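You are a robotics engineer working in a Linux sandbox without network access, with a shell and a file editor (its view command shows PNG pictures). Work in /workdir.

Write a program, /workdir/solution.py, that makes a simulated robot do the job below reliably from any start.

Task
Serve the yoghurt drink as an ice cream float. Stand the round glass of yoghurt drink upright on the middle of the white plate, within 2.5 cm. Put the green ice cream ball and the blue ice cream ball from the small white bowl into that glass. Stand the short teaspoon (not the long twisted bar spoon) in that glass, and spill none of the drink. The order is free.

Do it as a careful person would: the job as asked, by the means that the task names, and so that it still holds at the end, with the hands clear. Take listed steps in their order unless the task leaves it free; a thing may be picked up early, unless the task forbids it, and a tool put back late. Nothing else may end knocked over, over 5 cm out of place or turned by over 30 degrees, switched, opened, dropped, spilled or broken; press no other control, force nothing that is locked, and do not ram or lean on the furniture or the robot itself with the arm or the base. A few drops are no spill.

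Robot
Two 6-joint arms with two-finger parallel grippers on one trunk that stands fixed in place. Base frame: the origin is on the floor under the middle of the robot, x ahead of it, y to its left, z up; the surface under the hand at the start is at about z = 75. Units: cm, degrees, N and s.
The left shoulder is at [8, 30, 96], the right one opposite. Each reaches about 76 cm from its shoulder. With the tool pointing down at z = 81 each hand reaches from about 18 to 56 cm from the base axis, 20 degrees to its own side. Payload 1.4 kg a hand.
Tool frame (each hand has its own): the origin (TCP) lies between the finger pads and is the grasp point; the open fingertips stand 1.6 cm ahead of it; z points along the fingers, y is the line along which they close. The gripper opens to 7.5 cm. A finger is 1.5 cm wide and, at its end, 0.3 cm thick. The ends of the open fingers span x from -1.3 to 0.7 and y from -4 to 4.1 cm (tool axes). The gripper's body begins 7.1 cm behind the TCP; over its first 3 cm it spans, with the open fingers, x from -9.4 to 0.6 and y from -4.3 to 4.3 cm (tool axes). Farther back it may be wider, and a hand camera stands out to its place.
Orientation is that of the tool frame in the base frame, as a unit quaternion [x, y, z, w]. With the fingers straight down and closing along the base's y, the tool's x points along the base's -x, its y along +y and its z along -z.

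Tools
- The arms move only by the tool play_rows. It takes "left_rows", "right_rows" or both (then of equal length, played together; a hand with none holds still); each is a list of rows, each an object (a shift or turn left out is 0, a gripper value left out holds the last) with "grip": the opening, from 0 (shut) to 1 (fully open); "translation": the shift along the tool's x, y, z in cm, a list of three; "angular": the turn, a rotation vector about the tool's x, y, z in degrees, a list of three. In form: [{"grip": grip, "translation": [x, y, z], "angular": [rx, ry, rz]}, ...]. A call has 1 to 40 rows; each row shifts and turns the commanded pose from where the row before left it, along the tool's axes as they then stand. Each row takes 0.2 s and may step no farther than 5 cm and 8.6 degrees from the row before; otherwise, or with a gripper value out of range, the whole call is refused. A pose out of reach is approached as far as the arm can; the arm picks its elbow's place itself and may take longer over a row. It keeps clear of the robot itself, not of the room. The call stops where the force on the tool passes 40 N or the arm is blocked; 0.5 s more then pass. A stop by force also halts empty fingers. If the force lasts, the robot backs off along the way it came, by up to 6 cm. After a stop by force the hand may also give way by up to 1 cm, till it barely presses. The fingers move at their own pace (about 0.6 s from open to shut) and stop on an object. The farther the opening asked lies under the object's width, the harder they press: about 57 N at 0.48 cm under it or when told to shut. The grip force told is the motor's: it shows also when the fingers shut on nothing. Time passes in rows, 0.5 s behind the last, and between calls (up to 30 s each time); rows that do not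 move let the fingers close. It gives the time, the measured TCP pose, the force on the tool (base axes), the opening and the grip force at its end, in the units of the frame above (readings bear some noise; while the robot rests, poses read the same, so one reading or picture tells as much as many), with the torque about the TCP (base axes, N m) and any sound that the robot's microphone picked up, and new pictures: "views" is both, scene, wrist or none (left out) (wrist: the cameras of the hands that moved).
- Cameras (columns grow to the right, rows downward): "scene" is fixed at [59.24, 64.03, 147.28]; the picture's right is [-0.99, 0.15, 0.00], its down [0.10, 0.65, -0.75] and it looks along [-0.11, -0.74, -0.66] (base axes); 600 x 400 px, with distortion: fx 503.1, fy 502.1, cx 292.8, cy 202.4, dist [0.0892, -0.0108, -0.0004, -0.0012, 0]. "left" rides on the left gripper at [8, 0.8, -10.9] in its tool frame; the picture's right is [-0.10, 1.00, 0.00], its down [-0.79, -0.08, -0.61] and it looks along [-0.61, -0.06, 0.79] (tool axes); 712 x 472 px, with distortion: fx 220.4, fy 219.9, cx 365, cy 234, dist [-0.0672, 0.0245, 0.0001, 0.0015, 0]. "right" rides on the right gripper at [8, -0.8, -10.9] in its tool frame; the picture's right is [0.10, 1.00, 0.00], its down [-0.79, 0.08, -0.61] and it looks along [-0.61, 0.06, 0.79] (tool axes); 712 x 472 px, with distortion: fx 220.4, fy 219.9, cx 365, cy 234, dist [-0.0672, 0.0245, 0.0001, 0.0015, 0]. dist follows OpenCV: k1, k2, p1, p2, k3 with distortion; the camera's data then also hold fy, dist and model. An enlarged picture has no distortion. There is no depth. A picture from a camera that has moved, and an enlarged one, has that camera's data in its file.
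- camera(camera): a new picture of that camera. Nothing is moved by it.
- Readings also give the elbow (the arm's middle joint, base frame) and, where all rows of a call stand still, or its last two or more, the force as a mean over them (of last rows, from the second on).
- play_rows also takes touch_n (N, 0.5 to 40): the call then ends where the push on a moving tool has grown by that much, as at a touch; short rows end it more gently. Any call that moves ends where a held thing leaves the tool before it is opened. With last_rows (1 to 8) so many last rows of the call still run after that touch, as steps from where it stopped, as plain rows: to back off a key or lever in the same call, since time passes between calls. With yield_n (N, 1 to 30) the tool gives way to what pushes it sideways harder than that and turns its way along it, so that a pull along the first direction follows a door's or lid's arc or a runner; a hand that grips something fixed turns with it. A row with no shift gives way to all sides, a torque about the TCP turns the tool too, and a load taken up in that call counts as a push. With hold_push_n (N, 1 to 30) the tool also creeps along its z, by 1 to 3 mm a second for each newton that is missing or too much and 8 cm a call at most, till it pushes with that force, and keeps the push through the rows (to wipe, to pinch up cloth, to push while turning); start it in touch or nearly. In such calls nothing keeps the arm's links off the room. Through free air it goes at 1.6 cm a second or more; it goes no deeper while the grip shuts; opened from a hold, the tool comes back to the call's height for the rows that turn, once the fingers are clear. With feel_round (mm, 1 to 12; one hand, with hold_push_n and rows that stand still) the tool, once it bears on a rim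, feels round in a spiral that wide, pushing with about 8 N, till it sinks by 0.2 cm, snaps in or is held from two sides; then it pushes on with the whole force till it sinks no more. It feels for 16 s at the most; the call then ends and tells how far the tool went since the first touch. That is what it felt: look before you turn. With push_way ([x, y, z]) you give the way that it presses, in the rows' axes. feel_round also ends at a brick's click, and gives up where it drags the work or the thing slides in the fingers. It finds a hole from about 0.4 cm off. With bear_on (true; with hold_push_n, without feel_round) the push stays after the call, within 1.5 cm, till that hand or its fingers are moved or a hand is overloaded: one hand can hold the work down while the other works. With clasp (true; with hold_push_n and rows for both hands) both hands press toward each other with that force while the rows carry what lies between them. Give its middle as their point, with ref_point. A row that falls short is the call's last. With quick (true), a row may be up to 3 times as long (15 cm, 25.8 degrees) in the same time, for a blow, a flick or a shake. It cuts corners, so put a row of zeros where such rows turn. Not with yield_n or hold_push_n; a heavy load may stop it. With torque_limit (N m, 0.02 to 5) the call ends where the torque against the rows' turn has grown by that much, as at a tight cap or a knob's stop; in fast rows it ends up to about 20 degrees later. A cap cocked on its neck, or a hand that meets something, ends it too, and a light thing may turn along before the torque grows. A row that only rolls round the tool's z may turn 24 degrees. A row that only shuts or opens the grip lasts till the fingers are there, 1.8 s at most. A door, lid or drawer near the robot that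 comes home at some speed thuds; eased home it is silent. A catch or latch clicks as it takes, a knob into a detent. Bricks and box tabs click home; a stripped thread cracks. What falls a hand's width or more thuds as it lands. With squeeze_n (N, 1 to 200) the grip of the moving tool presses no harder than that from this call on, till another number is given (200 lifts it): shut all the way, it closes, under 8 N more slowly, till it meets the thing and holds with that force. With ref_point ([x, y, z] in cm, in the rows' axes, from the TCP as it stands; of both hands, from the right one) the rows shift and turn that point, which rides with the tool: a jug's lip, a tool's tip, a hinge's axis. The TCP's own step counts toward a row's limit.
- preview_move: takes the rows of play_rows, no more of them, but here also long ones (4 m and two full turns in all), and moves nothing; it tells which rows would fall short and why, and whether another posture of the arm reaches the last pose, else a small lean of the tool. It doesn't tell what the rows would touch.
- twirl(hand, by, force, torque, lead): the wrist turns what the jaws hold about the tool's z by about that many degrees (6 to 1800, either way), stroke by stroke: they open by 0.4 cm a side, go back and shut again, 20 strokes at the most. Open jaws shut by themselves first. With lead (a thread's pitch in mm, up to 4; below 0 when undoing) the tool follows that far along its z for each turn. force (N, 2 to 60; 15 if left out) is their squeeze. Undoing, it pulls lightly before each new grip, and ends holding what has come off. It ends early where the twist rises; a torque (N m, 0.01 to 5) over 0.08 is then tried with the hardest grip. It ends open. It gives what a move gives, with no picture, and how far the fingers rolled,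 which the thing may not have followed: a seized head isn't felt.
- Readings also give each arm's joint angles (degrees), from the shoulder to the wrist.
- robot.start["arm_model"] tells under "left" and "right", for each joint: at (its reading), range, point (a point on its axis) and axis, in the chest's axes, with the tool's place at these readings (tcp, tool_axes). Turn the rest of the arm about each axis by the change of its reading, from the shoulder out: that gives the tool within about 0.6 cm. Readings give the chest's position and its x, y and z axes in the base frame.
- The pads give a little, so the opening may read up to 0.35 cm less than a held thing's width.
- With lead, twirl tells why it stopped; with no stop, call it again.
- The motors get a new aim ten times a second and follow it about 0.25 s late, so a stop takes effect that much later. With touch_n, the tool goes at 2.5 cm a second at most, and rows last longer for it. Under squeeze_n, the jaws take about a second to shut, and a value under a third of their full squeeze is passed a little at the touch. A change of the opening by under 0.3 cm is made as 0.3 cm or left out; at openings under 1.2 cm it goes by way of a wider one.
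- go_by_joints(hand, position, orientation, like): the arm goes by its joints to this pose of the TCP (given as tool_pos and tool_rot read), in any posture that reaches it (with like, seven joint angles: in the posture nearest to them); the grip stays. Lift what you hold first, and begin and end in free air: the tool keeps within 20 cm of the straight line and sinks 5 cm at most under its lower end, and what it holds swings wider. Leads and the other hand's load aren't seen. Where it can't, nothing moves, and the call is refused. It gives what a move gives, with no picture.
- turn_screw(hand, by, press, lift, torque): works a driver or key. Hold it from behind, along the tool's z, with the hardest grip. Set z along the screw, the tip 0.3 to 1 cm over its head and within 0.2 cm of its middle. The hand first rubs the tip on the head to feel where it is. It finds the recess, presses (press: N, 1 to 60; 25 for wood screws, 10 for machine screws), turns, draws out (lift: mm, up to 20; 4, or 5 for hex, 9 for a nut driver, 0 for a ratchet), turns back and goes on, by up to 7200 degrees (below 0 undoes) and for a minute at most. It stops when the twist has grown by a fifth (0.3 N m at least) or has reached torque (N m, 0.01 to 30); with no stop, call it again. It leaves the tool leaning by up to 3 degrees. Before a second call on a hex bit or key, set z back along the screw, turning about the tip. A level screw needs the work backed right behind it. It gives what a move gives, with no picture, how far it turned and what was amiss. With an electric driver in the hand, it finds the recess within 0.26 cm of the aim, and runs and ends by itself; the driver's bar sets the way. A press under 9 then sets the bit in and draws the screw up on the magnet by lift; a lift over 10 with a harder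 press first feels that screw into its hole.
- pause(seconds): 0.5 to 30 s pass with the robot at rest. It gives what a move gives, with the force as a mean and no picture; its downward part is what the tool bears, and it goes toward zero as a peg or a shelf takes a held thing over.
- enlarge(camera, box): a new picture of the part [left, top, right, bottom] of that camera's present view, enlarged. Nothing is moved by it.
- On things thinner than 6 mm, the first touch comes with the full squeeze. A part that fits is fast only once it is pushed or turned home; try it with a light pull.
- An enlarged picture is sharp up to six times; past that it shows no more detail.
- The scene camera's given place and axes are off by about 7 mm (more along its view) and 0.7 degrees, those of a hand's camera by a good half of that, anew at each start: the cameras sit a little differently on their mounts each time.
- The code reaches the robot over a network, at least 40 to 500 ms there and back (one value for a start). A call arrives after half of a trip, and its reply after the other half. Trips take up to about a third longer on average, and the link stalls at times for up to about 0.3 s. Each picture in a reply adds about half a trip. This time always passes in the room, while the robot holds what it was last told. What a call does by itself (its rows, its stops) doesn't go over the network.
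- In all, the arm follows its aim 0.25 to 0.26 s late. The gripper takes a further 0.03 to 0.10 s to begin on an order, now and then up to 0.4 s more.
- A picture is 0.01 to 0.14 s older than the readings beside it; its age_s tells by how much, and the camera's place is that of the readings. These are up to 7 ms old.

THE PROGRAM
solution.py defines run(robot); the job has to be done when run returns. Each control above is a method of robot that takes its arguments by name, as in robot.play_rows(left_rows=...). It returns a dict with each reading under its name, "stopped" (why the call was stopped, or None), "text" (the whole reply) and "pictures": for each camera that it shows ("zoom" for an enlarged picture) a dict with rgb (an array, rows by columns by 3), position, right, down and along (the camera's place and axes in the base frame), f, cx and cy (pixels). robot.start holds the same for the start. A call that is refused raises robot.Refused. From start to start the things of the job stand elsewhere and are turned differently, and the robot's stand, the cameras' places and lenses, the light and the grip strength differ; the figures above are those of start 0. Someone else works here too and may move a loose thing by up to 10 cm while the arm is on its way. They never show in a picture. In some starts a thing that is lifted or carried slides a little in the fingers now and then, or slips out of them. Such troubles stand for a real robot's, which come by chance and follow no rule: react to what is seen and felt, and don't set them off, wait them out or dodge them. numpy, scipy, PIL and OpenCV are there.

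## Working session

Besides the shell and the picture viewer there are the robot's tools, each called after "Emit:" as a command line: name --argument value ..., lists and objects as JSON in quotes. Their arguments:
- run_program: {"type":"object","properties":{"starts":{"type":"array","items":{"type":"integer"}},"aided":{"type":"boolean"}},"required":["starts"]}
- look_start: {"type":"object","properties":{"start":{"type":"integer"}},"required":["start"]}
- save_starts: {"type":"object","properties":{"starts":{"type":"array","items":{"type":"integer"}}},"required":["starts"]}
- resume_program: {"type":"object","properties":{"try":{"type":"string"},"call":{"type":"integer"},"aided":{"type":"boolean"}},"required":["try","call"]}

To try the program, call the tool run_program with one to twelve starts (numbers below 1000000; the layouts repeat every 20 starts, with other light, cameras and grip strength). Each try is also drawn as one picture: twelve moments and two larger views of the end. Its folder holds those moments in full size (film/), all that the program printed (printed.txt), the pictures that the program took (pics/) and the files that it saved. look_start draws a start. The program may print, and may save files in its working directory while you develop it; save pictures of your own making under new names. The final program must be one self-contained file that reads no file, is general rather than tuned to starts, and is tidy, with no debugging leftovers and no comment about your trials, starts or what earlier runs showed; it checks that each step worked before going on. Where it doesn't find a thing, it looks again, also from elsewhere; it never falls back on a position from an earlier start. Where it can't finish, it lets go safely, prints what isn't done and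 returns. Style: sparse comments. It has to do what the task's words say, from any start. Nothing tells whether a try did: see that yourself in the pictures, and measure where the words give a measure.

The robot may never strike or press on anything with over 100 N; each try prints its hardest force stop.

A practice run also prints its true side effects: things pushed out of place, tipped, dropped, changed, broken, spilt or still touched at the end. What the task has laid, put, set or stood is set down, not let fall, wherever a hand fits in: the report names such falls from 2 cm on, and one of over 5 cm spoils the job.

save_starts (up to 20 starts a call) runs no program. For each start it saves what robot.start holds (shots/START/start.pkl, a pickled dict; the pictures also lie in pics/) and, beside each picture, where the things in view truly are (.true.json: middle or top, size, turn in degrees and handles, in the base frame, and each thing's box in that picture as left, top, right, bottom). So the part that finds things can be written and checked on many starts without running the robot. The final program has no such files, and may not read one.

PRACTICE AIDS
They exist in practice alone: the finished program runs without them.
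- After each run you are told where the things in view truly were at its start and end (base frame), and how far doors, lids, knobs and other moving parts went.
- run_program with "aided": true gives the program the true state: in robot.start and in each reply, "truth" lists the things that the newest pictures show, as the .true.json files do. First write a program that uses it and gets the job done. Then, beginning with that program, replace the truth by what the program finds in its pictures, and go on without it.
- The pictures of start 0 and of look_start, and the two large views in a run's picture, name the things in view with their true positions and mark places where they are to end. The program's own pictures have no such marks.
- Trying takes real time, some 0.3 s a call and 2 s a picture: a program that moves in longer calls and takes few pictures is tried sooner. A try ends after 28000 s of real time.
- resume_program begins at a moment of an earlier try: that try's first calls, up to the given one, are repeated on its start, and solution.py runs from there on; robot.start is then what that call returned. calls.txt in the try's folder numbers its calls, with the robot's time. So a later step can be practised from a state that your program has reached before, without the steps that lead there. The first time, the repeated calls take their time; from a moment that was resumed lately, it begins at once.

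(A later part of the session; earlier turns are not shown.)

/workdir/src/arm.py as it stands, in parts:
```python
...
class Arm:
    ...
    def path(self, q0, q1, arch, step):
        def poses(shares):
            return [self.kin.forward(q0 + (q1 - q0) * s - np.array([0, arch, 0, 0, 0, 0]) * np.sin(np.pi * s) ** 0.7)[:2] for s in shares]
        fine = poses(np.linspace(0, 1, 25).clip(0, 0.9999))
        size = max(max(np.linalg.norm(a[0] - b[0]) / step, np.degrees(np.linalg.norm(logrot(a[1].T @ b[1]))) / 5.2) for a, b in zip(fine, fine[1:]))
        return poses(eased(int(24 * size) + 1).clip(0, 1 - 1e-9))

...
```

Emit:
run_program --starts '[132,133,134,135,136,137,138,139,140,141]'

```text
start 132: the program ran to its end; ended at 473 s after 253 calls; force stops 0; side effects: none; picture: runs/049_start132/film.png
truly, at the start (base frame, cm): round glass middle [70.2, 4.1, 79.6], turned -90.0 degrees; side plate middle [26.4, 7.6, 76.0], turned -98.0 degrees; green ice cream ball middle [33.0, -16.0, 76.7], turned -90.0 degrees; blue ice cream ball middle [35.0, -12.0, 76.7], turned -90.0 degrees; teaspoon middle [33.2, 24.2, 75.7], turned -142.0 degrees; glass top [70.2, 4.1, 75.4], turned -90.0 degrees; bar spoon middle [38.0, -40.0, 75.4], turned -90.0 degrees; small bowl middle [34.0, -14.0, 77.3], turned -90.0 degrees; sealed ice cream pouch middle [72.2, -35.0, 76.3]; coaster middle [65.5, -50.5, 75.3], turned -70.0 degrees; squeezed yoghurt bottle middle [78.2, -18.8, 76.9], turned 170.0 degrees; mug middle [42.0, 44.5, 79.7], turned 110.0 degrees; coaster middle [77.5, -50.5, 75.3], turned -90.0 degrees
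truly, at the end (base frame, cm): round glass middle [26.5, 6.4, 80.2], turned -147.0 degrees; side plate middle [26.4, 7.6, 76.0], turned -98.0 degrees; green ice cream ball middle [26.1, 4.0, 78.6], turned -76.0 degrees; blue ice cream ball middle [28.7, 5.2, 78.6], turned 130.0 degrees; teaspoon middle [26.5, 5.5, 82.0], turned 96.0 degrees; paper straw middle [42.2, 63.1, 85.8], turned -84.0 degrees; paper straw middle [39.5, 68.0, 85.8], turned 145.0 degrees; paper straw middle [43.5, 63.5, 85.8], turned -50.0 degrees; paper straw middle [40.2, 68.6, 85.8], turned 134.0 degrees; paper straw middle [44.2, 64.1, 85.8], turned -37.0 degrees; tall glass middle [44.0, 55.0, 82.5], turned -90.0 degrees; paper straw middle [44.7, 64.9, 85.8], turned -26.0 degrees; mug middle [42.0, 44.5, 79.7], turned 110.0 degrees; paper straw middle [45.0, 65.7, 85.8], turned -14.0 degrees; paper straw middle [44.8, 67.1, 85.8], turned 15.0 degrees; paper straw middle [44.2, 68.2, 85.8], turned 48.0 degrees
truly, parts that move: window handle turns from 0 (shut) to 90 (open) degrees: 0 at the start, 0 to 0 on the way, 0 at the end; syrup pump slides from 0 (shut) to 13 (open) mm: -0 at the start, -0 to -0 on the way, -0 at the end
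trying again: the teaspoon is not where it was
the teaspoon is not there yet: the left arm halted: stopped in row 5 (left hand): the held thing left the tool; the commanded pose is now the measured one
trying again: the teaspoon was missed

start 133: the program ran to its end; ended at 322 s after 200 calls; force stops 0; side effects: none; picture: runs/049_start133/film.png
truly, at the start (base frame, cm): round glass middle [70.2, 4.1, 79.6], turned -90.0 degrees; side plate middle [33.0, 7.6, 76.0], turned 86.0 degrees; green ice cream ball middle [33.0, -16.0, 76.7], turned -90.0 degrees; blue ice cream ball middle [35.0, -12.0, 76.7], turned -90.0 degrees; teaspoon middle [38.5, 32.0, 75.7], turned 165.0 degrees; bar spoon middle [38.0, -40.0, 75.4], turned -90.0 degrees; small bowl middle [34.0, -14.0, 77.3], turned -90.0 degrees; crumpled foil lid middle [67.1, -21.1, 75.4], turned -88.0 degrees; sealed ice cream pouch middle [72.2, -35.0, 76.3]; coaster middle [65.5, -50.5, 75.3], turned -70.0 degrees; mug middle [42.0, 44.5, 79.7], turned 110.0 degrees; opened yoghurt bottle middle [56.5, 35.0, 79.9], turned 80.0 degrees; squeezed yoghurt bottle middle [78.2, -18.8, 76.9], turned 170.0 degrees; crumpled foil lid middle [60.1, 28.2, 75.3], turned -38.0 degrees
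truly, at the end (base frame, cm): round glass middle [33.2, 7.9, 80.2], turned -117.0 degrees; side plate middle [33.0, 7.6, 76.0], turned 86.0 degrees; green ice cream ball middle [35.6, 8.7, 78.6], turned -74.0 degrees; blue ice cream ball middle [33.3, 6.2, 78.6], turned -52.0 degrees; teaspoon middle [33.8, 7.3, 82.0], turned 138.0 degrees; mug middle [42.0, 44.5, 79.7], turned 110.0 degrees; bar spoon middle [38.0, -40.0, 75.4], turned -90.0 degrees; window handle middle [9.6, -69.9, 128.7], turned to 0.0 degrees (shut 0.0, open 90.0); opened yoghurt bottle middle [56.5, 35.0, 79.9], turned 80.0 degrees
truly, parts that move: window handle turns from 0 (shut) to 90 (open) degrees: 0 at the start, 0 to 0 on the way, 0 at the end; syrup pump slides from 0 (shut) to 13 (open) mm: -0 at the start, -0 to -0 on the way, -0 at the end; cold key of the frother slides from 0 (shut) to 2 (open) mm: -0 at the start, -0 to -0 on the way, -0 at the end; hot key of the frother slides from 0 (shut) to 2 (open) mm: -0 at the start, -0 to -0 on the way, -0 at the end

start 134: the program ran to its end; ended at 289 s after 164 calls; force stops 0; side effects: none; picture: runs/049_start134/film.png
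truly, at the start (base frame, cm): round glass middle [70.2, -10.9, 79.6], turned -90.0 degrees; side plate middle [27.4, -4.3, 76.0], turned 16.0 degrees; green ice cream ball middle [33.0, -31.0, 76.7], turned -90.0 degrees; blue ice cream ball middle [35.0, -27.0, 76.7], turned -90.0 degrees; teaspoon middle [24.2, 15.3, 75.7], turned -152.0 degrees; glass top [70.2, -10.9, 75.4], turned -90.0 degrees; small bowl middle [34.0, -29.0, 77.3], turned -90.0 degrees; mug middle [42.0, 29.5, 79.7], turned 110.0 degrees; paper straw middle [42.3, 48.1, 85.8], turned -84.0 degrees; tall glass middle [44.0, 40.0, 82.5], turned -90.0 degrees; paper straw middle [43.5, 48.5, 85.8], turned -50.0 degrees; paper straw middle [44.3, 49.1, 85.8], turned -37.0 degrees; paper straw middle [44.7, 49.8, 85.8], turned -26.0 degrees; paper straw middle [39.5, 53.0, 85.8], turned 145.0 degrees; paper straw middle [45.0, 50.7, 85.8], turned -14.0 degrees; paper straw middle [40.2, 53.6, 85.8], turned 134.0 degrees
truly, at the end (base frame, cm): round glass middle [27.9, -4.1, 80.2], turned -30.0 degrees; side plate middle [27.4, -4.3, 76.0], turned 16.0 degrees; green ice cream ball middle [26.3, -6.0, 78.6], turned -119.0 degrees; blue ice cream ball middle [30.4, -4.5, 78.6], turned -148.0 degrees; teaspoon middle [28.2, -4.9, 82.0], turned 106.0 degrees; bar spoon middle [38.0, -55.0, 75.4], turned -90.0 degrees; small bowl middle [34.0, -29.0, 77.3], turned -90.0 degrees; mug middle [42.0, 29.5, 79.7], turned 110.0 degrees; window handle middle [9.6, -84.9, 128.7], turned to 0.0 degrees (shut 0.0, open 90.0)
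truly, parts that move: kitchen scale tare button slides from 0 (shut) to 2 (open) mm: -0 at the start, -0 to -0 on the way, -0 at the end; window handle turns from 0 (shut) to 90 (open) degrees: 0 at the start, 0 to 0 on the way, 0 at the end

start 135: the program ran to its end; ended at 382 s after 207 calls; force stops 0; side effects: none; picture: runs/049_start135/film.png
truly, at the start (base frame, cm): round glass middle [70.2, 4.1, 79.6], turned -90.0 degrees; side plate middle [37.6, 4.3, 76.0], turned 179.0 degrees; green ice cream ball middle [33.0, -16.0, 76.7], turned -90.0 degrees; blue ice cream ball middle [35.0, -12.0, 76.7], turned -90.0 degrees; teaspoon middle [29.4, 31.4, 75.7], turned 9.0 degrees; glass top [70.2, 4.1, 75.4], turned -90.0 degrees; bar spoon middle [38.0, -40.0, 75.4], turned -90.0 degrees; small bowl middle [34.0, -14.0, 77.3], turned -90.0 degrees; crumpled foil lid middle [67.1, -21.1, 75.4], turned -88.0 degrees; sealed ice cream pouch middle [72.2, -35.0, 76.3]; coaster middle [65.5, -50.5, 75.3], turned -70.0 degrees; squeezed yoghurt bottle middle [78.2, -18.8, 76.9], turned 170.0 degrees; mug middle [42.0, 44.5, 79.7], turned 110.0 degrees; coaster middle [77.5, -50.5, 75.3], turned -90.0 degrees
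truly, at the end (base frame, cm): round glass middle [37.8, 4.4, 80.2], turned -106.0 degrees; side plate middle [37.6, 4.3, 76.0], turned 179.0 degrees; green ice cream ball middle [39.7, 2.9, 78.6], turned -106.0 degrees; blue ice cream ball middle [37.5, 1.9, 78.6], turned -131.0 degrees; teaspoon middle [38.3, 3.7, 82.0], turned 130.0 degrees; mug middle [42.0, 44.5, 79.7], turned 110.0 degrees; bar spoon middle [38.0, -40.0, 75.4], turned -90.0 degrees; opened yoghurt bottle middle [56.5, 35.0, 79.9], turned 80.0 degrees
truly, parts that move: window handle turns from 0 (shut) to 90 (open) degrees: 0 at the start, 0 to 0 on the way, 0 at the end

start 136: the program ran to its end; ended at 473 s after 231 calls; force stops 0; side effects: none; picture: runs/049_start136/film.png
truly, at the start (base frame, cm): round glass middle [70.2, -0.9, 79.6], turned -90.0 degrees; side plate middle [41.2, 2.1, 76.0], turned -13.0 degrees; green ice cream ball middle [33.0, -21.0, 76.7], turned -90.0 degrees; blue ice cream ball middle [35.0, -17.0, 76.7], turned -90.0 degrees; teaspoon middle [27.1, 23.3, 75.7], turned 58.0 degrees; glass top [70.2, -0.9, 75.4], turned -90.0 degrees; small bowl middle [34.0, -19.0, 77.3], turned -90.0 degrees; mug middle [42.0, 39.5, 79.7], turned 110.0 degrees; tall glass middle [44.0, 50.0, 82.5], turned -90.0 degrees; paper straw middle [42.3, 58.1, 85.8], turned -84.0 degrees; opened yoghurt bottle middle [56.5, 30.0, 79.9], turned 80.0 degrees; paper straw middle [43.5, 58.5, 85.8], turned -50.0 degrees; paper straw middle [44.3, 59.1, 85.8], turned -37.0 degrees; paper straw middle [44.7, 59.8, 85.8], turned -26.0 degrees; paper straw middle [45.0, 60.7, 85.8], turned -14.0 degrees; paper straw middle [39.5, 63.0, 85.8],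 turned 145.0 degrees
truly, at the end (base frame, cm): round glass middle [41.5, 2.2, 80.2], turned -83.0 degrees; side plate middle [41.2, 2.1, 76.0], turned -13.0 degrees; green ice cream ball middle [43.6, 3.4, 78.6], turned -105.0 degrees; blue ice cream ball middle [42.7, 0.3, 78.6], turned -75.0 degrees; teaspoon middle [42.3, 2.3, 82.1], turned 175.0 degrees; bar spoon middle [38.0, -45.0, 75.4], turned -90.0 degrees; mug middle [42.0, 39.5, 79.7], turned 110.0 degrees; small bowl middle [34.0, -19.0, 77.3], turned -90.0 degrees; opened yoghurt bottle middle [56.5, 30.0, 79.9], turned 80.0 degrees
truly, parts that move: window handle turns from 0 (shut) to 90 (open) degrees: 0 at the start, 0 to 0 on the way, 0 at the end
trying again: the teaspoon is not where it was
the teaspoon is not there yet: the left arm halted: stopped in row 2 (left hand): the held thing left the tool; the commanded pose is now the measured one

start 137: the program ran to its end; ended at 296 s after 175 calls; force stops 0; side effects: none; picture: runs/049_start137/film.png
truly, at the start (base frame, cm): round glass middle [70.2, 4.1, 79.6], turned -90.0 degrees; side plate middle [31.0, 3.1, 76.0], turned 80.0 degrees; green ice cream ball middle [33.0, -16.0, 76.7], turned -90.0 degrees; blue ice cream ball middle [35.0, -12.0, 76.7], turned -90.0 degrees; teaspoon middle [31.3, 25.1, 75.7], turned -70.0 degrees; glass top [70.2, 4.1, 75.4], turned -90.0 degrees; small bowl middle [34.0, -14.0, 77.3], turned -90.0 degrees; mug middle [42.0, 44.5, 79.7], turned 110.0 degrees; bar spoon middle [38.0, -40.0, 75.4], turned -90.0 degrees
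truly, at the end (base frame, cm): round glass middle [31.1, 2.6, 80.2], turned -137.0 degrees; side plate middle [31.0, 3.1, 76.0], turned 80.0 degrees; green ice cream ball middle [32.7, 2.3, 78.6], turned -63.0 degrees; blue ice cream ball middle [29.7, 0.6, 78.6], turned -43.0 degrees; teaspoon middle [31.7, 2.0, 82.1], turned 119.0 degrees; mug middle [42.0, 44.5, 79.7], turned 110.0 degrees; bar spoon middle [38.0, -40.0, 75.4], turned -90.0 degrees; opened yoghurt bottle middle [56.5, 35.0, 79.9], turned 80.0 degrees
truly, parts that move: window handle turns from 0 (shut) to 90 (open) degrees: 0 at the start, 0 to 0 on the way, 0 at the end; kitchen scale tare button slides from 0 (shut) to 2 (open) mm: -0 at the start, -0 to -0 on the way, -0 at the end; syrup pump slides from 0 (shut) to 13 (open) mm: -0 at the start, -0 to -0 on the way, -0 at the end; cold key of the frother slides from 0 (shut) to 2 (open) mm: -0 at the start, -0 to -0 on the way, -0 at the end; hot key of the frother slides from 0 (shut) to 2 (open) mm: -0 at the start, -0 to -0 on the way, -0 at the end
trying again: the teaspoon is not where it was

start 138: the program ran to its end; ended at 399 s after 245 calls; force stops 0; side effects: none; picture: runs/049_start138/film.png
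truly, at the start (base frame, cm): round glass middle [70.2, -5.9, 79.6], turned -90.0 degrees; side plate middle [34.0, -5.0, 76.0], turned -90.0 degrees; green ice cream ball middle [33.0, -26.0, 76.7], turned -90.0 degrees; blue ice cream ball middle [35.0, -22.0, 76.7], turned -90.0 degrees; teaspoon middle [44.1, 17.1, 75.7], turned -156.0 degrees; glass top [70.2, -5.9, 75.4], turned -90.0 degrees; mug middle [42.0, 34.5, 79.7], turned 110.0 degrees; small bowl middle [34.0, -24.0, 77.3], turned -90.0 degrees; tall glass middle [44.0, 45.0, 82.5], turned -90.0 degrees; paper straw middle [42.3, 53.1, 85.8], turned -84.0 degrees; paper straw middle [43.5, 53.5, 85.8], turned -50.0 degrees; paper straw middle [44.3, 54.1, 85.8], turned -37.0 degrees; paper straw middle [44.7, 54.8, 85.8], turned -26.0 degrees; paper straw middle [39.5, 58.0, 85.8], turned 145.0 degrees; paper straw middle [45.0, 55.7, 85.8], turned -14.0 degrees; paper straw middle [40.2, 58.6, 85.8], turned 134.0 degrees
truly, at the end (base frame, cm): round glass middle [33.7, -5.0, 80.2], turned -63.0 degrees; side plate middle [34.0, -5.0, 76.0], turned -90.0 degrees; green ice cream ball middle [34.2, -7.4, 78.6], turned -168.0 degrees; teaspoon middle [34.9, -6.6, 82.6], turned 128.0 degrees; bar spoon middle [38.0, -50.0, 75.4], turned -90.0 degrees; mug middle [42.0, 34.5, 79.7], turned 110.0 degrees; small bowl middle [33.9, -23.9, 77.3], turned -93.0 degrees; window handle middle [9.6, -79.9, 128.7], turned to 0.0 degrees (shut 0.0, open 90.0)
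truly, parts that move: syrup pump slides from 0 (shut) to 13 (open) mm: -0 at the start, -0 to -0 on the way, -0 at the end; window handle turns from 0 (shut) to 90 (open) degrees: 0 at the start, 0 to 0 on the way, 0 at the end
the teaspoon is not there yet: the left arm halted: stopped in row 11 (left hand): the held thing left the tool; the commanded pose is now the measured one

start 139: the program ran to its end; ended at 370 s after 204 calls; force stops 0; side effects: none; picture: runs/049_start139/film.png
truly, at the start (base frame, cm): round glass middle [70.2, -5.9, 79.6], turned -90.0 degrees; side plate middle [25.7, -0.1, 76.0], turned -87.0 degrees; green ice cream ball middle [33.0, -26.0, 76.7], turned -90.0 degrees; blue ice cream ball middle [35.0, -22.0, 76.7], turned -90.0 degrees; teaspoon middle [46.3, 7.4, 75.7], turned -173.0 degrees; glass top [70.2, -5.9, 75.4], turned -90.0 degrees; small bowl middle [34.0, -24.0, 77.3], turned -90.0 degrees; mug middle [42.0, 34.5, 79.7], turned 110.0 degrees; tall glass middle [44.0, 45.0, 82.5], turned -90.0 degrees; paper straw middle [42.3, 53.1, 85.8], turned -84.0 degrees; paper straw middle [43.5, 53.5, 85.8], turned -50.0 degrees; paper straw middle [44.3, 54.1, 85.8], turned -37.0 degrees; paper straw middle [44.7, 54.8, 85.8], turned -26.0 degrees; paper straw middle [39.5, 58.0, 85.8], turned 145.0 degrees; paper straw middle [45.0, 55.7, 85.8], turned -14.0 degrees; paper straw middle [40.2, 58.6, 85.8], turned 134.0 degrees
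truly, at the end (base frame, cm): round glass middle [25.8, -0.3, 80.2], turned -13.0 degrees; side plate middle [25.7, -0.1, 76.0], turned -87.0 degrees; green ice cream ball middle [28.0, -1.4, 78.6], turned 50.0 degrees; blue ice cream ball middle [24.3, -2.1, 78.6], turned -38.0 degrees; teaspoon middle [26.2, -1.1, 82.0], turned 105.0 degrees; bar spoon middle [38.0, -50.0, 75.4], turned -90.0 degrees; mug middle [42.0, 34.5, 79.7], turned 110.0 degrees; small bowl middle [33.9, -24.0, 77.3], turned -90.0 degrees; window handle middle [9.6, -79.9, 128.7], turned to 0.0 degrees (shut 0.0, open 90.0)
truly, parts that move: window handle turns from 0 (shut) to 90 (open) degrees: 0 at the start, 0 to 0 on the way, 0 at the end; syrup pump slides from 0 (shut) to 13 (open) mm: -0 at the start, -0 to -0 on the way, -0 at the end

start 140: the program ran to its end; ended at 346 s after 199 calls; force stops 0; side effects: none; picture: runs/049_start140/film.png
truly, at the start (base frame, cm): round glass middle [70.2, -5.9, 79.6], turned -90.0 degrees; side plate middle [34.6, 2.8, 76.0], turned 99.0 degrees; green ice cream ball middle [33.0, -26.0, 76.7], turned -90.0 degrees; blue ice cream ball middle [35.0, -22.0, 76.7], turned -90.0 degrees; teaspoon middle [36.2, 20.2, 75.7], turned 24.0 degrees; glass top [70.2, -5.9, 75.4], turned -90.0 degrees; mug middle [42.0, 34.5, 79.7], turned 110.0 degrees; tall glass middle [44.0, 45.0, 82.5], turned -90.0 degrees; small bowl middle [34.0, -24.0, 77.3], turned -90.0 degrees; paper straw middle [42.2, 53.1, 85.8], turned -84.0 degrees; paper straw middle [43.5, 53.5, 85.8], turned -50.0 degrees; paper straw middle [44.2, 54.1, 85.8], turned -37.0 degrees; paper straw middle [44.7, 54.9, 85.8], turned -26.0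 degrees; paper straw middle [39.5, 58.0, 85.8], turned 145.0 degrees; paper straw middle [45.0, 55.7, 85.8], turned -14.0 degrees; paper straw middle [40.2, 58.6, 85.8], turned 134.0 degrees
truly, at the end (base frame, cm): round glass middle [34.1, 2.7, 80.2], turned -60.0 degrees; side plate middle [34.6, 2.8, 76.0], turned 99.0 degrees; green ice cream ball middle [36.3, 1.5, 78.6], turned -49.0 degrees; blue ice cream ball middle [33.9, 0.4, 78.6], turned -103.0 degrees; teaspoon middle [34.8, 2.1, 82.1], turned 103.0 degrees; pint glass middle [41.9, 56.1, 82.5], turned -90.0 degrees; tall glass middle [44.0, 45.0, 82.5], turned -90.0 degrees; bar spoon middle [38.0, -50.0, 75.4], turned -90.0 degrees; mug middle [42.0, 34.5, 79.7], turned 110.0 degrees; milk carton middle [58.5, 55.0, 86.6], turned -78.0 degrees; small bowl middle [34.0, -24.0, 77.3], turned -90.0 degrees; kitchen scale middle [47.5, 69.5, 75.9], turned -90.0 degrees; window handle middle [9.6, -79.9, 128.7], turned to 0.0 degrees (shut 0.0, open 90.0)
truly, parts that move: syrup pump slides from 0 (shut) to 13 (open) mm: -0 at the start, -0 to -0 on the way, -0 at the end; cold key of the frother slides from 0 (shut) to 2 (open) mm: -0 at the start, -0 to -0 on the way, -0 at the end; kitchen scale tare button slides from 0 (shut) to 2 (open) mm: -0 at the start, -0 to -0 on the way, -0 at the end; hot key of the frother slides from 0 (shut) to 2 (open) mm: -0 at the start, -0 to -0 on the way, -0 at the end; window handle turns from 0 (shut) to 90 (open) degrees: 0 at the start, 0 to 0 on the way, 0 at the end
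the teaspoon is not there yet: the left arm halted: stopped in row 2 (left hand): the held thing left the tool; the commanded pose is now the measured one

start 141: the program ran to its end; ended at 379 s after 238 calls; force stops 0; side effects: none; picture: runs/049_start141/film.png
truly, at the start (base frame, cm): round glass middle [70.2, -10.9, 79.6], turned -90.0 degrees; side plate middle [39.3, -7.4, 76.0], turned 88.0 degrees; green ice cream ball middle [33.0, -31.0, 76.7], turned -90.0 degrees; blue ice cream ball middle [35.0, -27.0, 76.7], turned -90.0 degrees; teaspoon middle [40.9, 9.7, 75.7], turned -74.0 degrees; mug middle [42.0, 29.5, 79.7], turned 110.0 degrees; small bowl middle [34.0, -29.0, 77.3], turned -90.0 degrees; paper straw middle [42.3, 48.1, 85.8], turned -84.0 degrees; tall glass middle [44.0, 40.0, 82.5], turned -90.0 degrees; paper straw middle [43.5, 48.5, 85.8], turned -50.0 degrees; paper straw middle [44.3, 49.1, 85.8], turned -37.0 degrees; paper straw middle [44.7, 49.8, 85.8], turned -26.0 degrees; paper straw middle [39.5, 53.0, 85.8], turned 145.0 degrees; paper straw middle [45.0, 50.7, 85.8], turned -14.0 degrees; paper straw middle [40.2, 53.6, 85.8], turned 134.0 degrees; paper straw middle [44.8, 52.1, 85.8], turned 15.0 degrees
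truly, at the end (base frame, cm): round glass middle [39.1, -7.3, 80.2], turned -77.0 degrees; side plate middle [39.3, -7.4, 76.0], turned 88.0 degrees; blue ice cream ball middle [38.0, -7.2, 78.6], turned 129.0 degrees; teaspoon middle [38.1, -7.5, 81.8], turned 2.0 degrees; glass top [39.1, -7.3, 76.0], turned -77.0 degrees; paper straw middle [39.5, 53.0, 85.8], turned 145.0 degrees; paper straw middle [40.2, 53.6, 85.8], turned 134.0 degrees; paper straw middle [42.3, 48.1, 85.8], turned -84.0 degrees; paper straw middle [43.5, 48.5, 85.8], turned -50.0 degrees; paper straw middle [44.3, 49.1, 85.8], turned -37.0 degrees; paper straw middle [44.7, 49.8, 85.8], turned -26.0 degrees; paper straw middle [45.0, 50.7, 85.8], turned -14.0 degrees; pint glass middle [42.0, 51.1, 82.5], turned -90.0 degrees; bar spoon middle [38.0, -55.0, 75.4], turned -90.0 degrees; tall glass middle [44.0, 40.0, 82.5], turned -90.0 degrees; lid middle [58.5, 50.0, 98.1], turned -78.0 degrees
truly, parts that move: kitchen scale tare button slides from 0 (shut) to 2 (open) mm: -0 at the start, -0 to -0 on the way, -0 at the end; syrup pump slides from 0 (shut) to 13 (open) mm: -0 at the start, -0 to -0 on the way, -0 at the end; cold key of the frother slides from 0 (shut) to 2 (open) mm: -0 at the start, -0 to -0 on the way, -0 at the end
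the blue ball is not there yet: the right hand lost its load
the teaspoon is not there yet: the left arm halted: stopped in row 5 (left hand): the held thing left the tool; the commanded pose is now the measured one
the teaspoon is not there yet: the right arm halted: stopped in row 2 (right hand): the held thing left the tool; the commanded pose is now the measured one
```

```bash
cd /workdir && cp solution.py bak/v10/solution_final.py && head -c 1500 runs/049_start141/calls.txt; echo; for s in 132 136 138 140 141; do echo == $s; grep -n "left the tool" runs/049_start$s/calls.txt | cut -c1-200; ls runs/049_start$s/pics | tail -3; done
```

```text
1 4.1 s play_rows
2 6.7 s play_rows
3 6.7 s camera
4 11.4 s play_rows
5 12.9 s play_rows
6 13.0 s camera
7 16.0 s play_rows
8 16.1 s camera
9 18.6 s play_rows
10 18.6 s camera
11 20.6 s play_rows
12 21.3 s play_rows
13 21.4 s camera
14 23.7 s play_rows
15 23.7 s camera
16 25.6 s play_rows
17 26.5 s play_rows
18 28.5 s play_rows
19 28.6 s camera
20 29.3 s camera
21 31.9 s play_rows
22 33.6 s play_rows
23 35.4 s play_rows
24 36.3 s play_rows
25 38.3 s play_rows
26 38.3 s camera
27 41.1 s play_rows
28 41.1 s camera
29 43.9 s play_rows
30 44.0 s camera
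31 46.8 s play_rows
32 46.8 s camera
33 49.0 s play_rows
34 50.0 s play_rows
35 51.0 s play_rows
36 51.9 s play_rows
37 52.9 s play_rows
38 53.8 s play_rows
39 54.8 s play_rows
40 55.7 s play_rows
41 56.7 s play_rows
42 57.6 s play_rows
43 58.6 s play_rows
44 59.5 s play_rows
45 60.5 s play_rows
46 62.5 s play_rows
47 64.0 s play_rows
48 65.4 s play_rows
49 67.5 s play_rows
50 67.6 s camera
51 71.1 s play_rows
52 71.2 s camera
53 76.4 s play_rows
54 76.4 s camera
55 79.8 s play_rows
56 79.8 s camera
57 82.5 s play_rows
58 83.4 s play_rows
59 84.4 s play_rows
60 85.3 s play_rows
61 86.3 s play_rows
62 87.0 s play_rows
63 87.8 s play_rows
64 89.0 s play_rows
65 90.2 s play_rows
66 93.0 s play_rows
67 97.5 s play_rows
68 97.6 s camera
69 100.0 s play_rows
70 100.8 s play_rows
71 100.8 s camera
72 104.6 s play_rows
73 105.4 s play_rows
74 105.4 s camera
75 107.8 s play_rows
76 110.1 s play_rows
77 111.1 s play_rows
78 111.1 s camera
79
== 132
291_left.png
292_zoom.json
292_zoom.png
== 136
267_left.png
269_zoom.json
269_zoom.png
== 138
281_left.png
282_zoom.json
282_zoom.png
== 140
231_left.png
232_zoom.json
232_zoom.png
== 141
274_right.png
275_zoom.json
275_zoom.png
```

View /workdir/runs/049_start141/film.png

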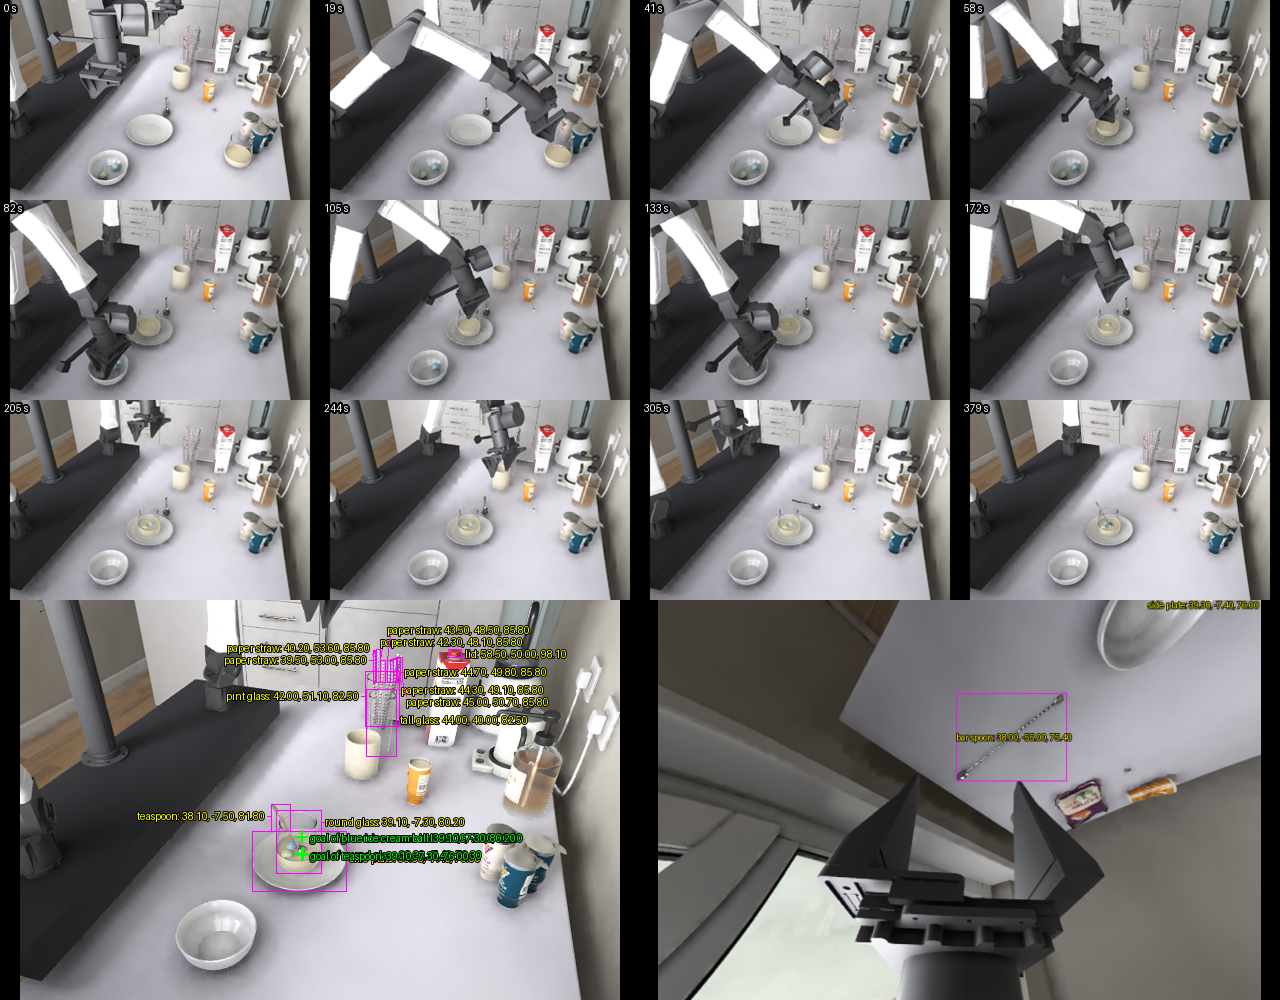

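View /workdir/runs/049_start138/film.png

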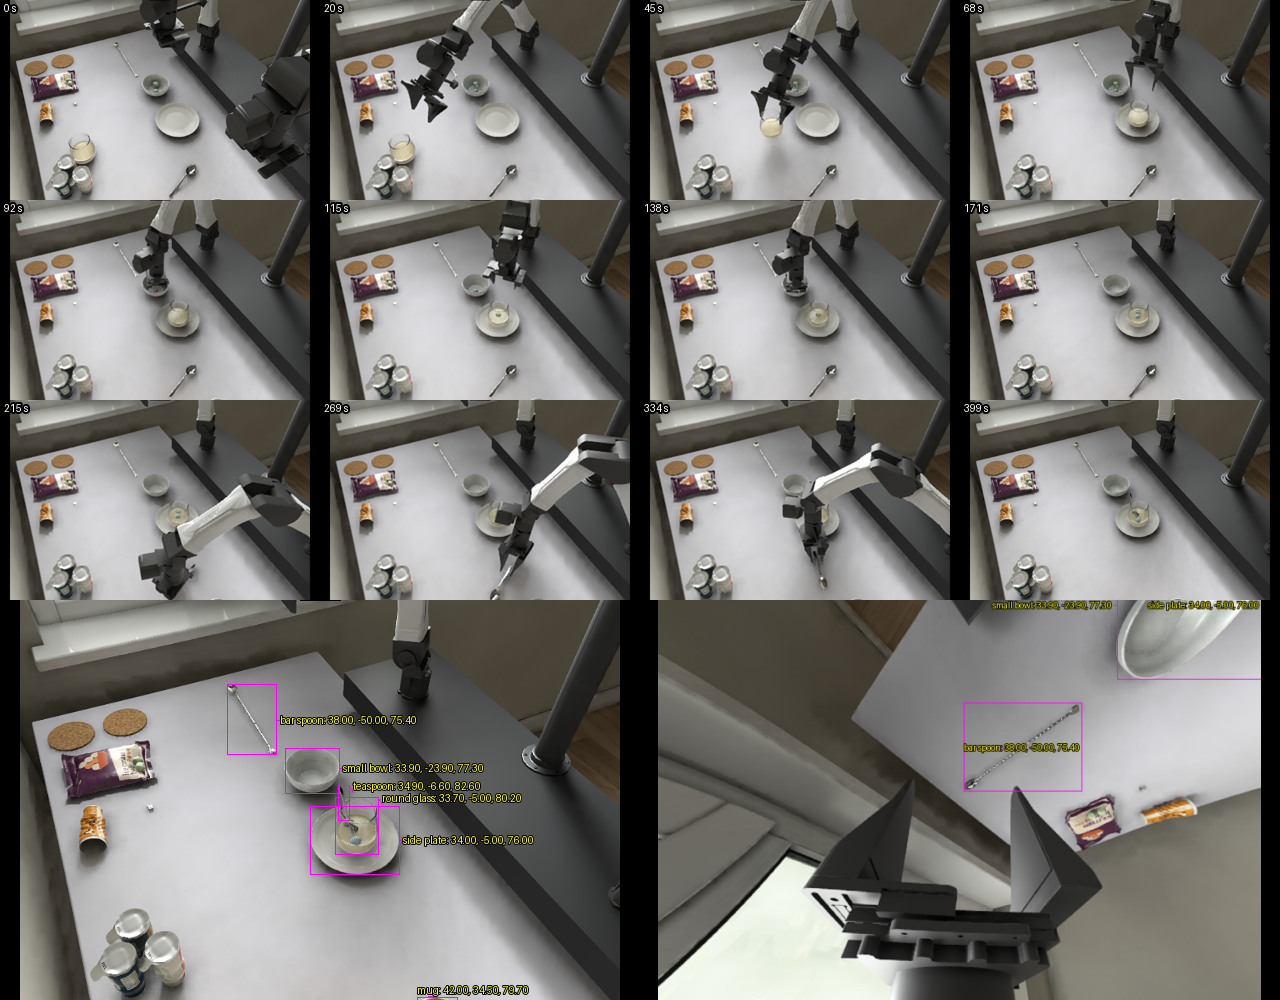

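```bash
cd /workdir && cat > tools/ends.py <<'E'
import sys,glob,cv2,numpy as np
ims=[]
for d in sorted(glob.glob(f'/workdir/runs/{sys.argv[1]}_start*')):
    f=sorted(glob.glob(d+'/pics/*_zoom.png'))
    im=cv2.imread(f[-1]) if f else np.zeros((472,712,3),np.uint8)
    im=cv2.resize(im,(390,260),interpolation=cv2.INTER_AREA)
    cv2.putText(im,d.split('start')[1],(4,18),0,0.6,(0,0,255),2); ims.append(im)
while len(ims)%4: ims.append(ims[0]*0)
cv2.imwrite('/tmp/a.png',np.vstack([np.hstack(ims[i:i+4]) for i in range(0,len(ims),4)]))
E
python3 tools/ends.py 049; for s in 132 136 138 140 141; do echo == $s; ls runs/049_start$s/pics/*.png | xargs -n1 basename | sed 's/.png//' | tr '\n' ' ' | cut -c330-; echo; done
```

```text
== 132
eft 156_left 159_left 162_left 164_left 166_left 182_left 184_left 187_left 189_left 218_left 220_left 223_left 225_left 243_left 246_left 248_left 250_left 265_left 268_left 279_left 291_left 292_zoom 

== 136
left 180_left 182_left 184_left 187_left 190_left 192_left 195_left 197_left 224_left 226_left 228_left 231_left 246_left 251_left 261_left 267_left 269_zoom 

== 138
147_left 149_left 152_left 154_left 191_left 194_left 196_left 198_left 215_left 216_zoom 218_left 219_zoom 222_left 223_zoom 225_left 227_left 230_left 232_left 234_left 256_left 259_left 270_left 281_left 282_zoom 

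== 140
39_right 143_right 147_scene 151_left 153_left 156_left 158_left 188_left 190_left 193_left 195_left 209_left 212_left 221_left 231_left 232_zoom 

== 141
153_right 158_right 162_scene 166_left 168_left 171_left 173_left 188_left 191_left 193_left 195_left 226_left 228_left 234_right 236_right 252_right 255_right 264_right 271_right 272_zoom 274_right 275_zoom 
```

View /tmp/a.png

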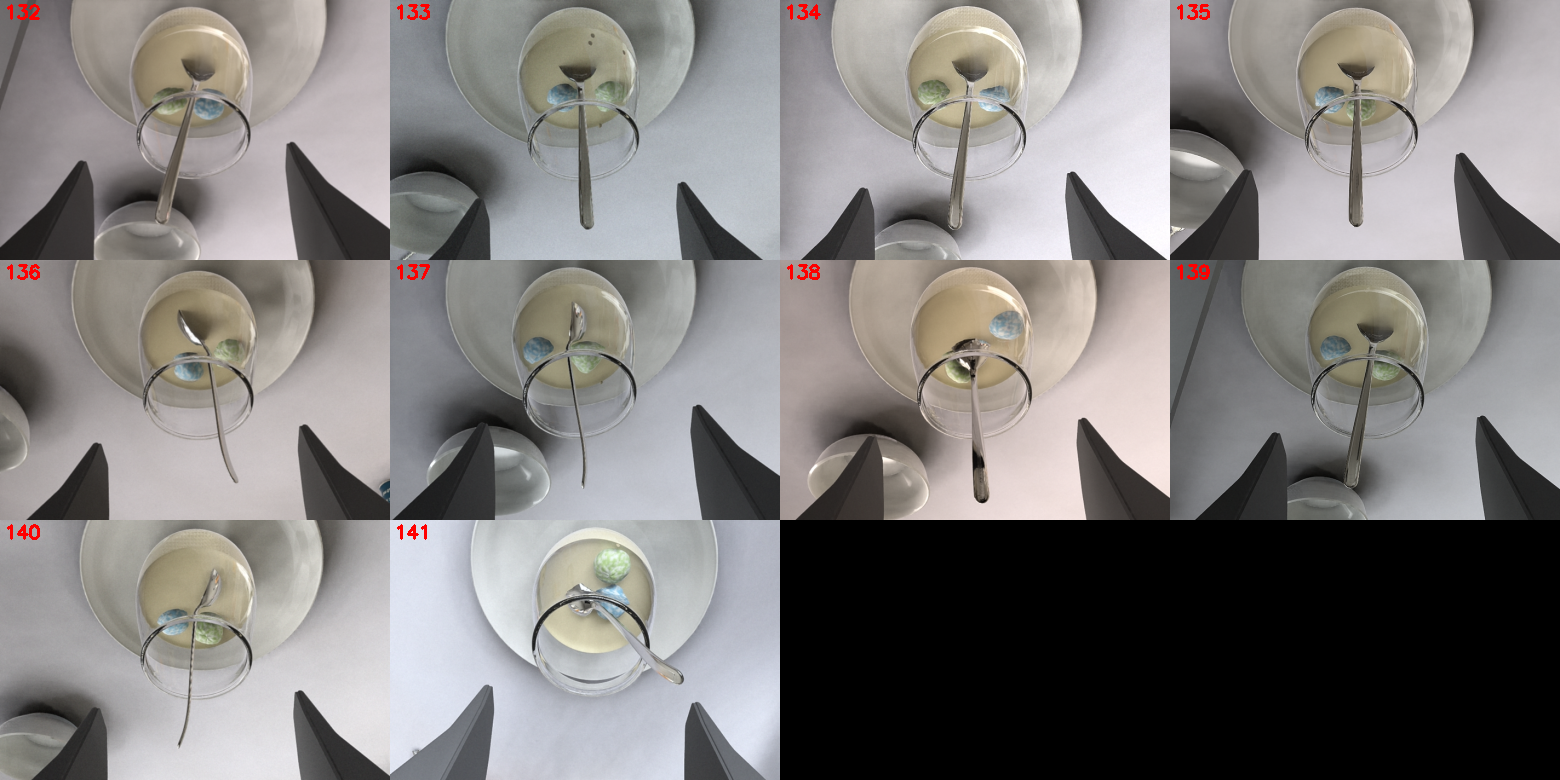

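```bash
cd /workdir && cat tools/show.py; python3 - <<'E'
import glob,os,json
for s in (132,136,138,140,141):
    d=f'/workdir/runs/049_start{s}'
    calls=[l.split() for l in open(d+'/calls.txt')]
    pics=sorted(glob.glob(d+'/pics/*.png'))
    pics=[os.path.basename(p)[:-4] for p in pics if not os.path.basename(p).startswith('000')]
    cams=[c for c in calls if c[-1] in('camera','enlarge')]
    print(s,len(pics),len(cams))
    out=[];last=0
    for p,c in zip(pics,cams):
        n=int(c[0])
        if n>110: out.append(f'({n-last-1}) {p}@{c[1]}')
        last=n
    print(' '.join(out))
E
```

```text
# show.py cols scale run:n,n,n ...   (draws fit outlines)
import sys; sys.path.insert(0,'/workdir/tools')
from util import *
cols,sc=int(sys.argv[1]),float(sys.argv[2]); ims=[]
for a in sys.argv[3:]:
    run,ns=a.split(':'); run=run.replace('_','_start'); P=pics_of(run)
    try: F=pickle.load(open(f'/workdir/runs/{run}/fits.pkl','rb'))
    except Exception: F=[]
    for n in ns.split(','):
        raw=n.endswith('r'); n=int(n.rstrip('r'))
        im=np.array(Image.open(P[n]).convert('RGB')); im=cv2.resize(im,None,fx=sc,fy=sc,interpolation=cv2.INTER_AREA if sc<1 else cv2.INTER_CUBIC)
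        for f in F:
            if f['n']==n and not raw: dots(im,f['px'][::2 if len(f['px'])>40 else 1],(255,0,0) if f['score']>0.45 else (0,0,255),s=sc,r=1)
        c=np.zeros((int(472*sc),int(712*sc),3),np.uint8); h,w=min(im.shape[0],c.shape[0]),min(im.shape[1],c.shape[1]); c[:h,:w]=im[:h,:w]
        cv2.putText(c,f'{run[:3]}/{run[9:]} #{n}',(4,14),0,0.45,(255,255,0),1); ims.append(c)
while len(ims)%cols: ims.append(ims[0]*0)
save(np.vstack([np.hstack(ims[i:i+cols]) for i in range(0,len(ims),cols)]))
132 54 54
(1) 137_right@193.0 (3) 141_right@199.9 (2) 145_scene@208.4 (2) 149_left@219.8 (1) 151_left@225.4 (1) 153_left@229.7 (1) 156_left@233.1 (2) 159_left@239.8 (1) 162_left@250.8 (1) 164_left@254.5 (1) 166_left@258.6 (13) 182_left@281.6 (1) 184_left@292.1 (1) 187_left@295.9 (1) 189_left@300.0 (26) 218_left@341.0 (1) 220_left@347.0 (1) 223_left@352.6 (1) 225_left@356.3 (16) 243_left@386.0 (1) 246_left@392.0 (1) 248_left@397.3 (1) 250_left@400.8 (13) 265_left@427.9 (2) 268_left@432.8 (9) 279_left@446.8 (10) 291_left@465.0 (0) 292_zoom@466.1
136 48 48
(2) 139_scene@218.9 (2) 143_left@231.5 (1) 145_left@238.1 (1) 147_left@243.2 (1) 150_left@247.3 (26) 180_left@296.5 (1) 182_left@303.2 (1) 184_left@309.1 (1) 187_left@313.2 (2) 190_left@321.9 (1) 192_left@328.5 (1) 195_left@333.8 (1) 197_left@338.0 (24) 224_left@378.1 (1) 226_left@386.3 (1) 228_left@391.9 (1) 231_left@396.2 (13) 246_left@428.6 (4) 251_left@436.8 (8) 261_left@451.6 (5) 267_left@464.1 (0) 269_zoom@465.5
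138 54 54
(2) 135_right@158.0 (3) 139_right@163.8 (2) 143_scene@171.2 (2) 147_left@183.2 (1) 149_left@188.9 (1) 152_left@193.8 (1) 154_left@198.9 (32) 191_left@249.7 (1) 194_left@255.5 (1) 196_left@262.3 (1) 198_left@265.7 (14) 215_left@290.9 (0) 216_zoom@292.0 (1) 218_left@295.6 (0) 219_zoom@296.6 (1) 222_left@301.3 (0) 223_zoom@302.3 (1) 225_left@306.1 (1) 227_left@312.4 (1) 230_left@317.3 (1) 232_left@320.4 (1) 234_left@323.4 (19) 256_left@356.3 (2) 259_left@361.1 (9) 270_left@373.4 (10) 281_left@390.3 (0) 282_zoom@391.2
140 46 46
(1) 136_right@176.6 (1) 139_right@179.4 (3) 143_right@185.7 (2) 147_scene@193.7 (2) 151_left@205.8 (1) 153_left@211.5 (1) 156_left@215.7 (1) 158_left@219.9 (26) 188_left@261.7 (1) 190_left@267.5 (1) 193_left@274.5 (1) 195_left@278.0 (12) 209_left@305.7 (1) 212_left@309.9 (8) 221_left@323.1 (8) 231_left@337.4 (0) 232_zoom@338.5
141 52 52
(11) 144_right@172.2 (3) 148_right@176.2 (4) 153_right@181.1 (3) 158_right@187.3 (2) 162_scene@194.1 (2) 166_left@206.4 (1) 168_left@211.9 (1) 171_left@215.6 (1) 173_left@219.0 (13) 188_left@238.8 (1) 191_left@244.4 (1) 193_left@248.1 (1) 195_left@251.5 (27) 226_left@287.9 (1) 228_left@293.9 (4) 234_right@310.3 (1) 236_right@313.9 (13) 252_right@340.8 (2) 255_right@345.1 (8) 264_right@356.8 (5) 271_right@366.5 (0) 272_zoom@367.4 (1) 274_right@370.9 (0) 275_zoom@371.7
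```

```bash
cd /workdir && cat > tools/tile.py <<'E'
import sys,glob,cv2,numpy as np
cols,sc=int(sys.argv[1]),float(sys.argv[2]); ims=[]
for a in sys.argv[3:]:
    run,ns=a.split(':'); d='/workdir/runs/'+run.replace('_','_start')
    for n in ns.split(','):
        im=cv2.imread(glob.glob(f'{d}/pics/{int(n):03d}_*.png')[0]); im=cv2.resize(im,(int(712*sc),int(472*sc)),interpolation=cv2.INTER_AREA)
        cv2.putText(im,f'{run} #{n}',(4,16),0,0.5,(0,0,255),1); ims.append(im)
while len(ims)%cols: ims.append(ims[0]*0)
cv2.imwrite('/tmp/a.png',np.vstack([np.hstack(ims[i:i+cols]) for i in range(0,len(ims),cols)]))
E
python3 tools/tile.py 4 0.55 049_136:231,246,251,261 049_140:195,209,212,221 049_141:236,252,255,264 049_138:198,225,234,256
```

```text
(no output)
```

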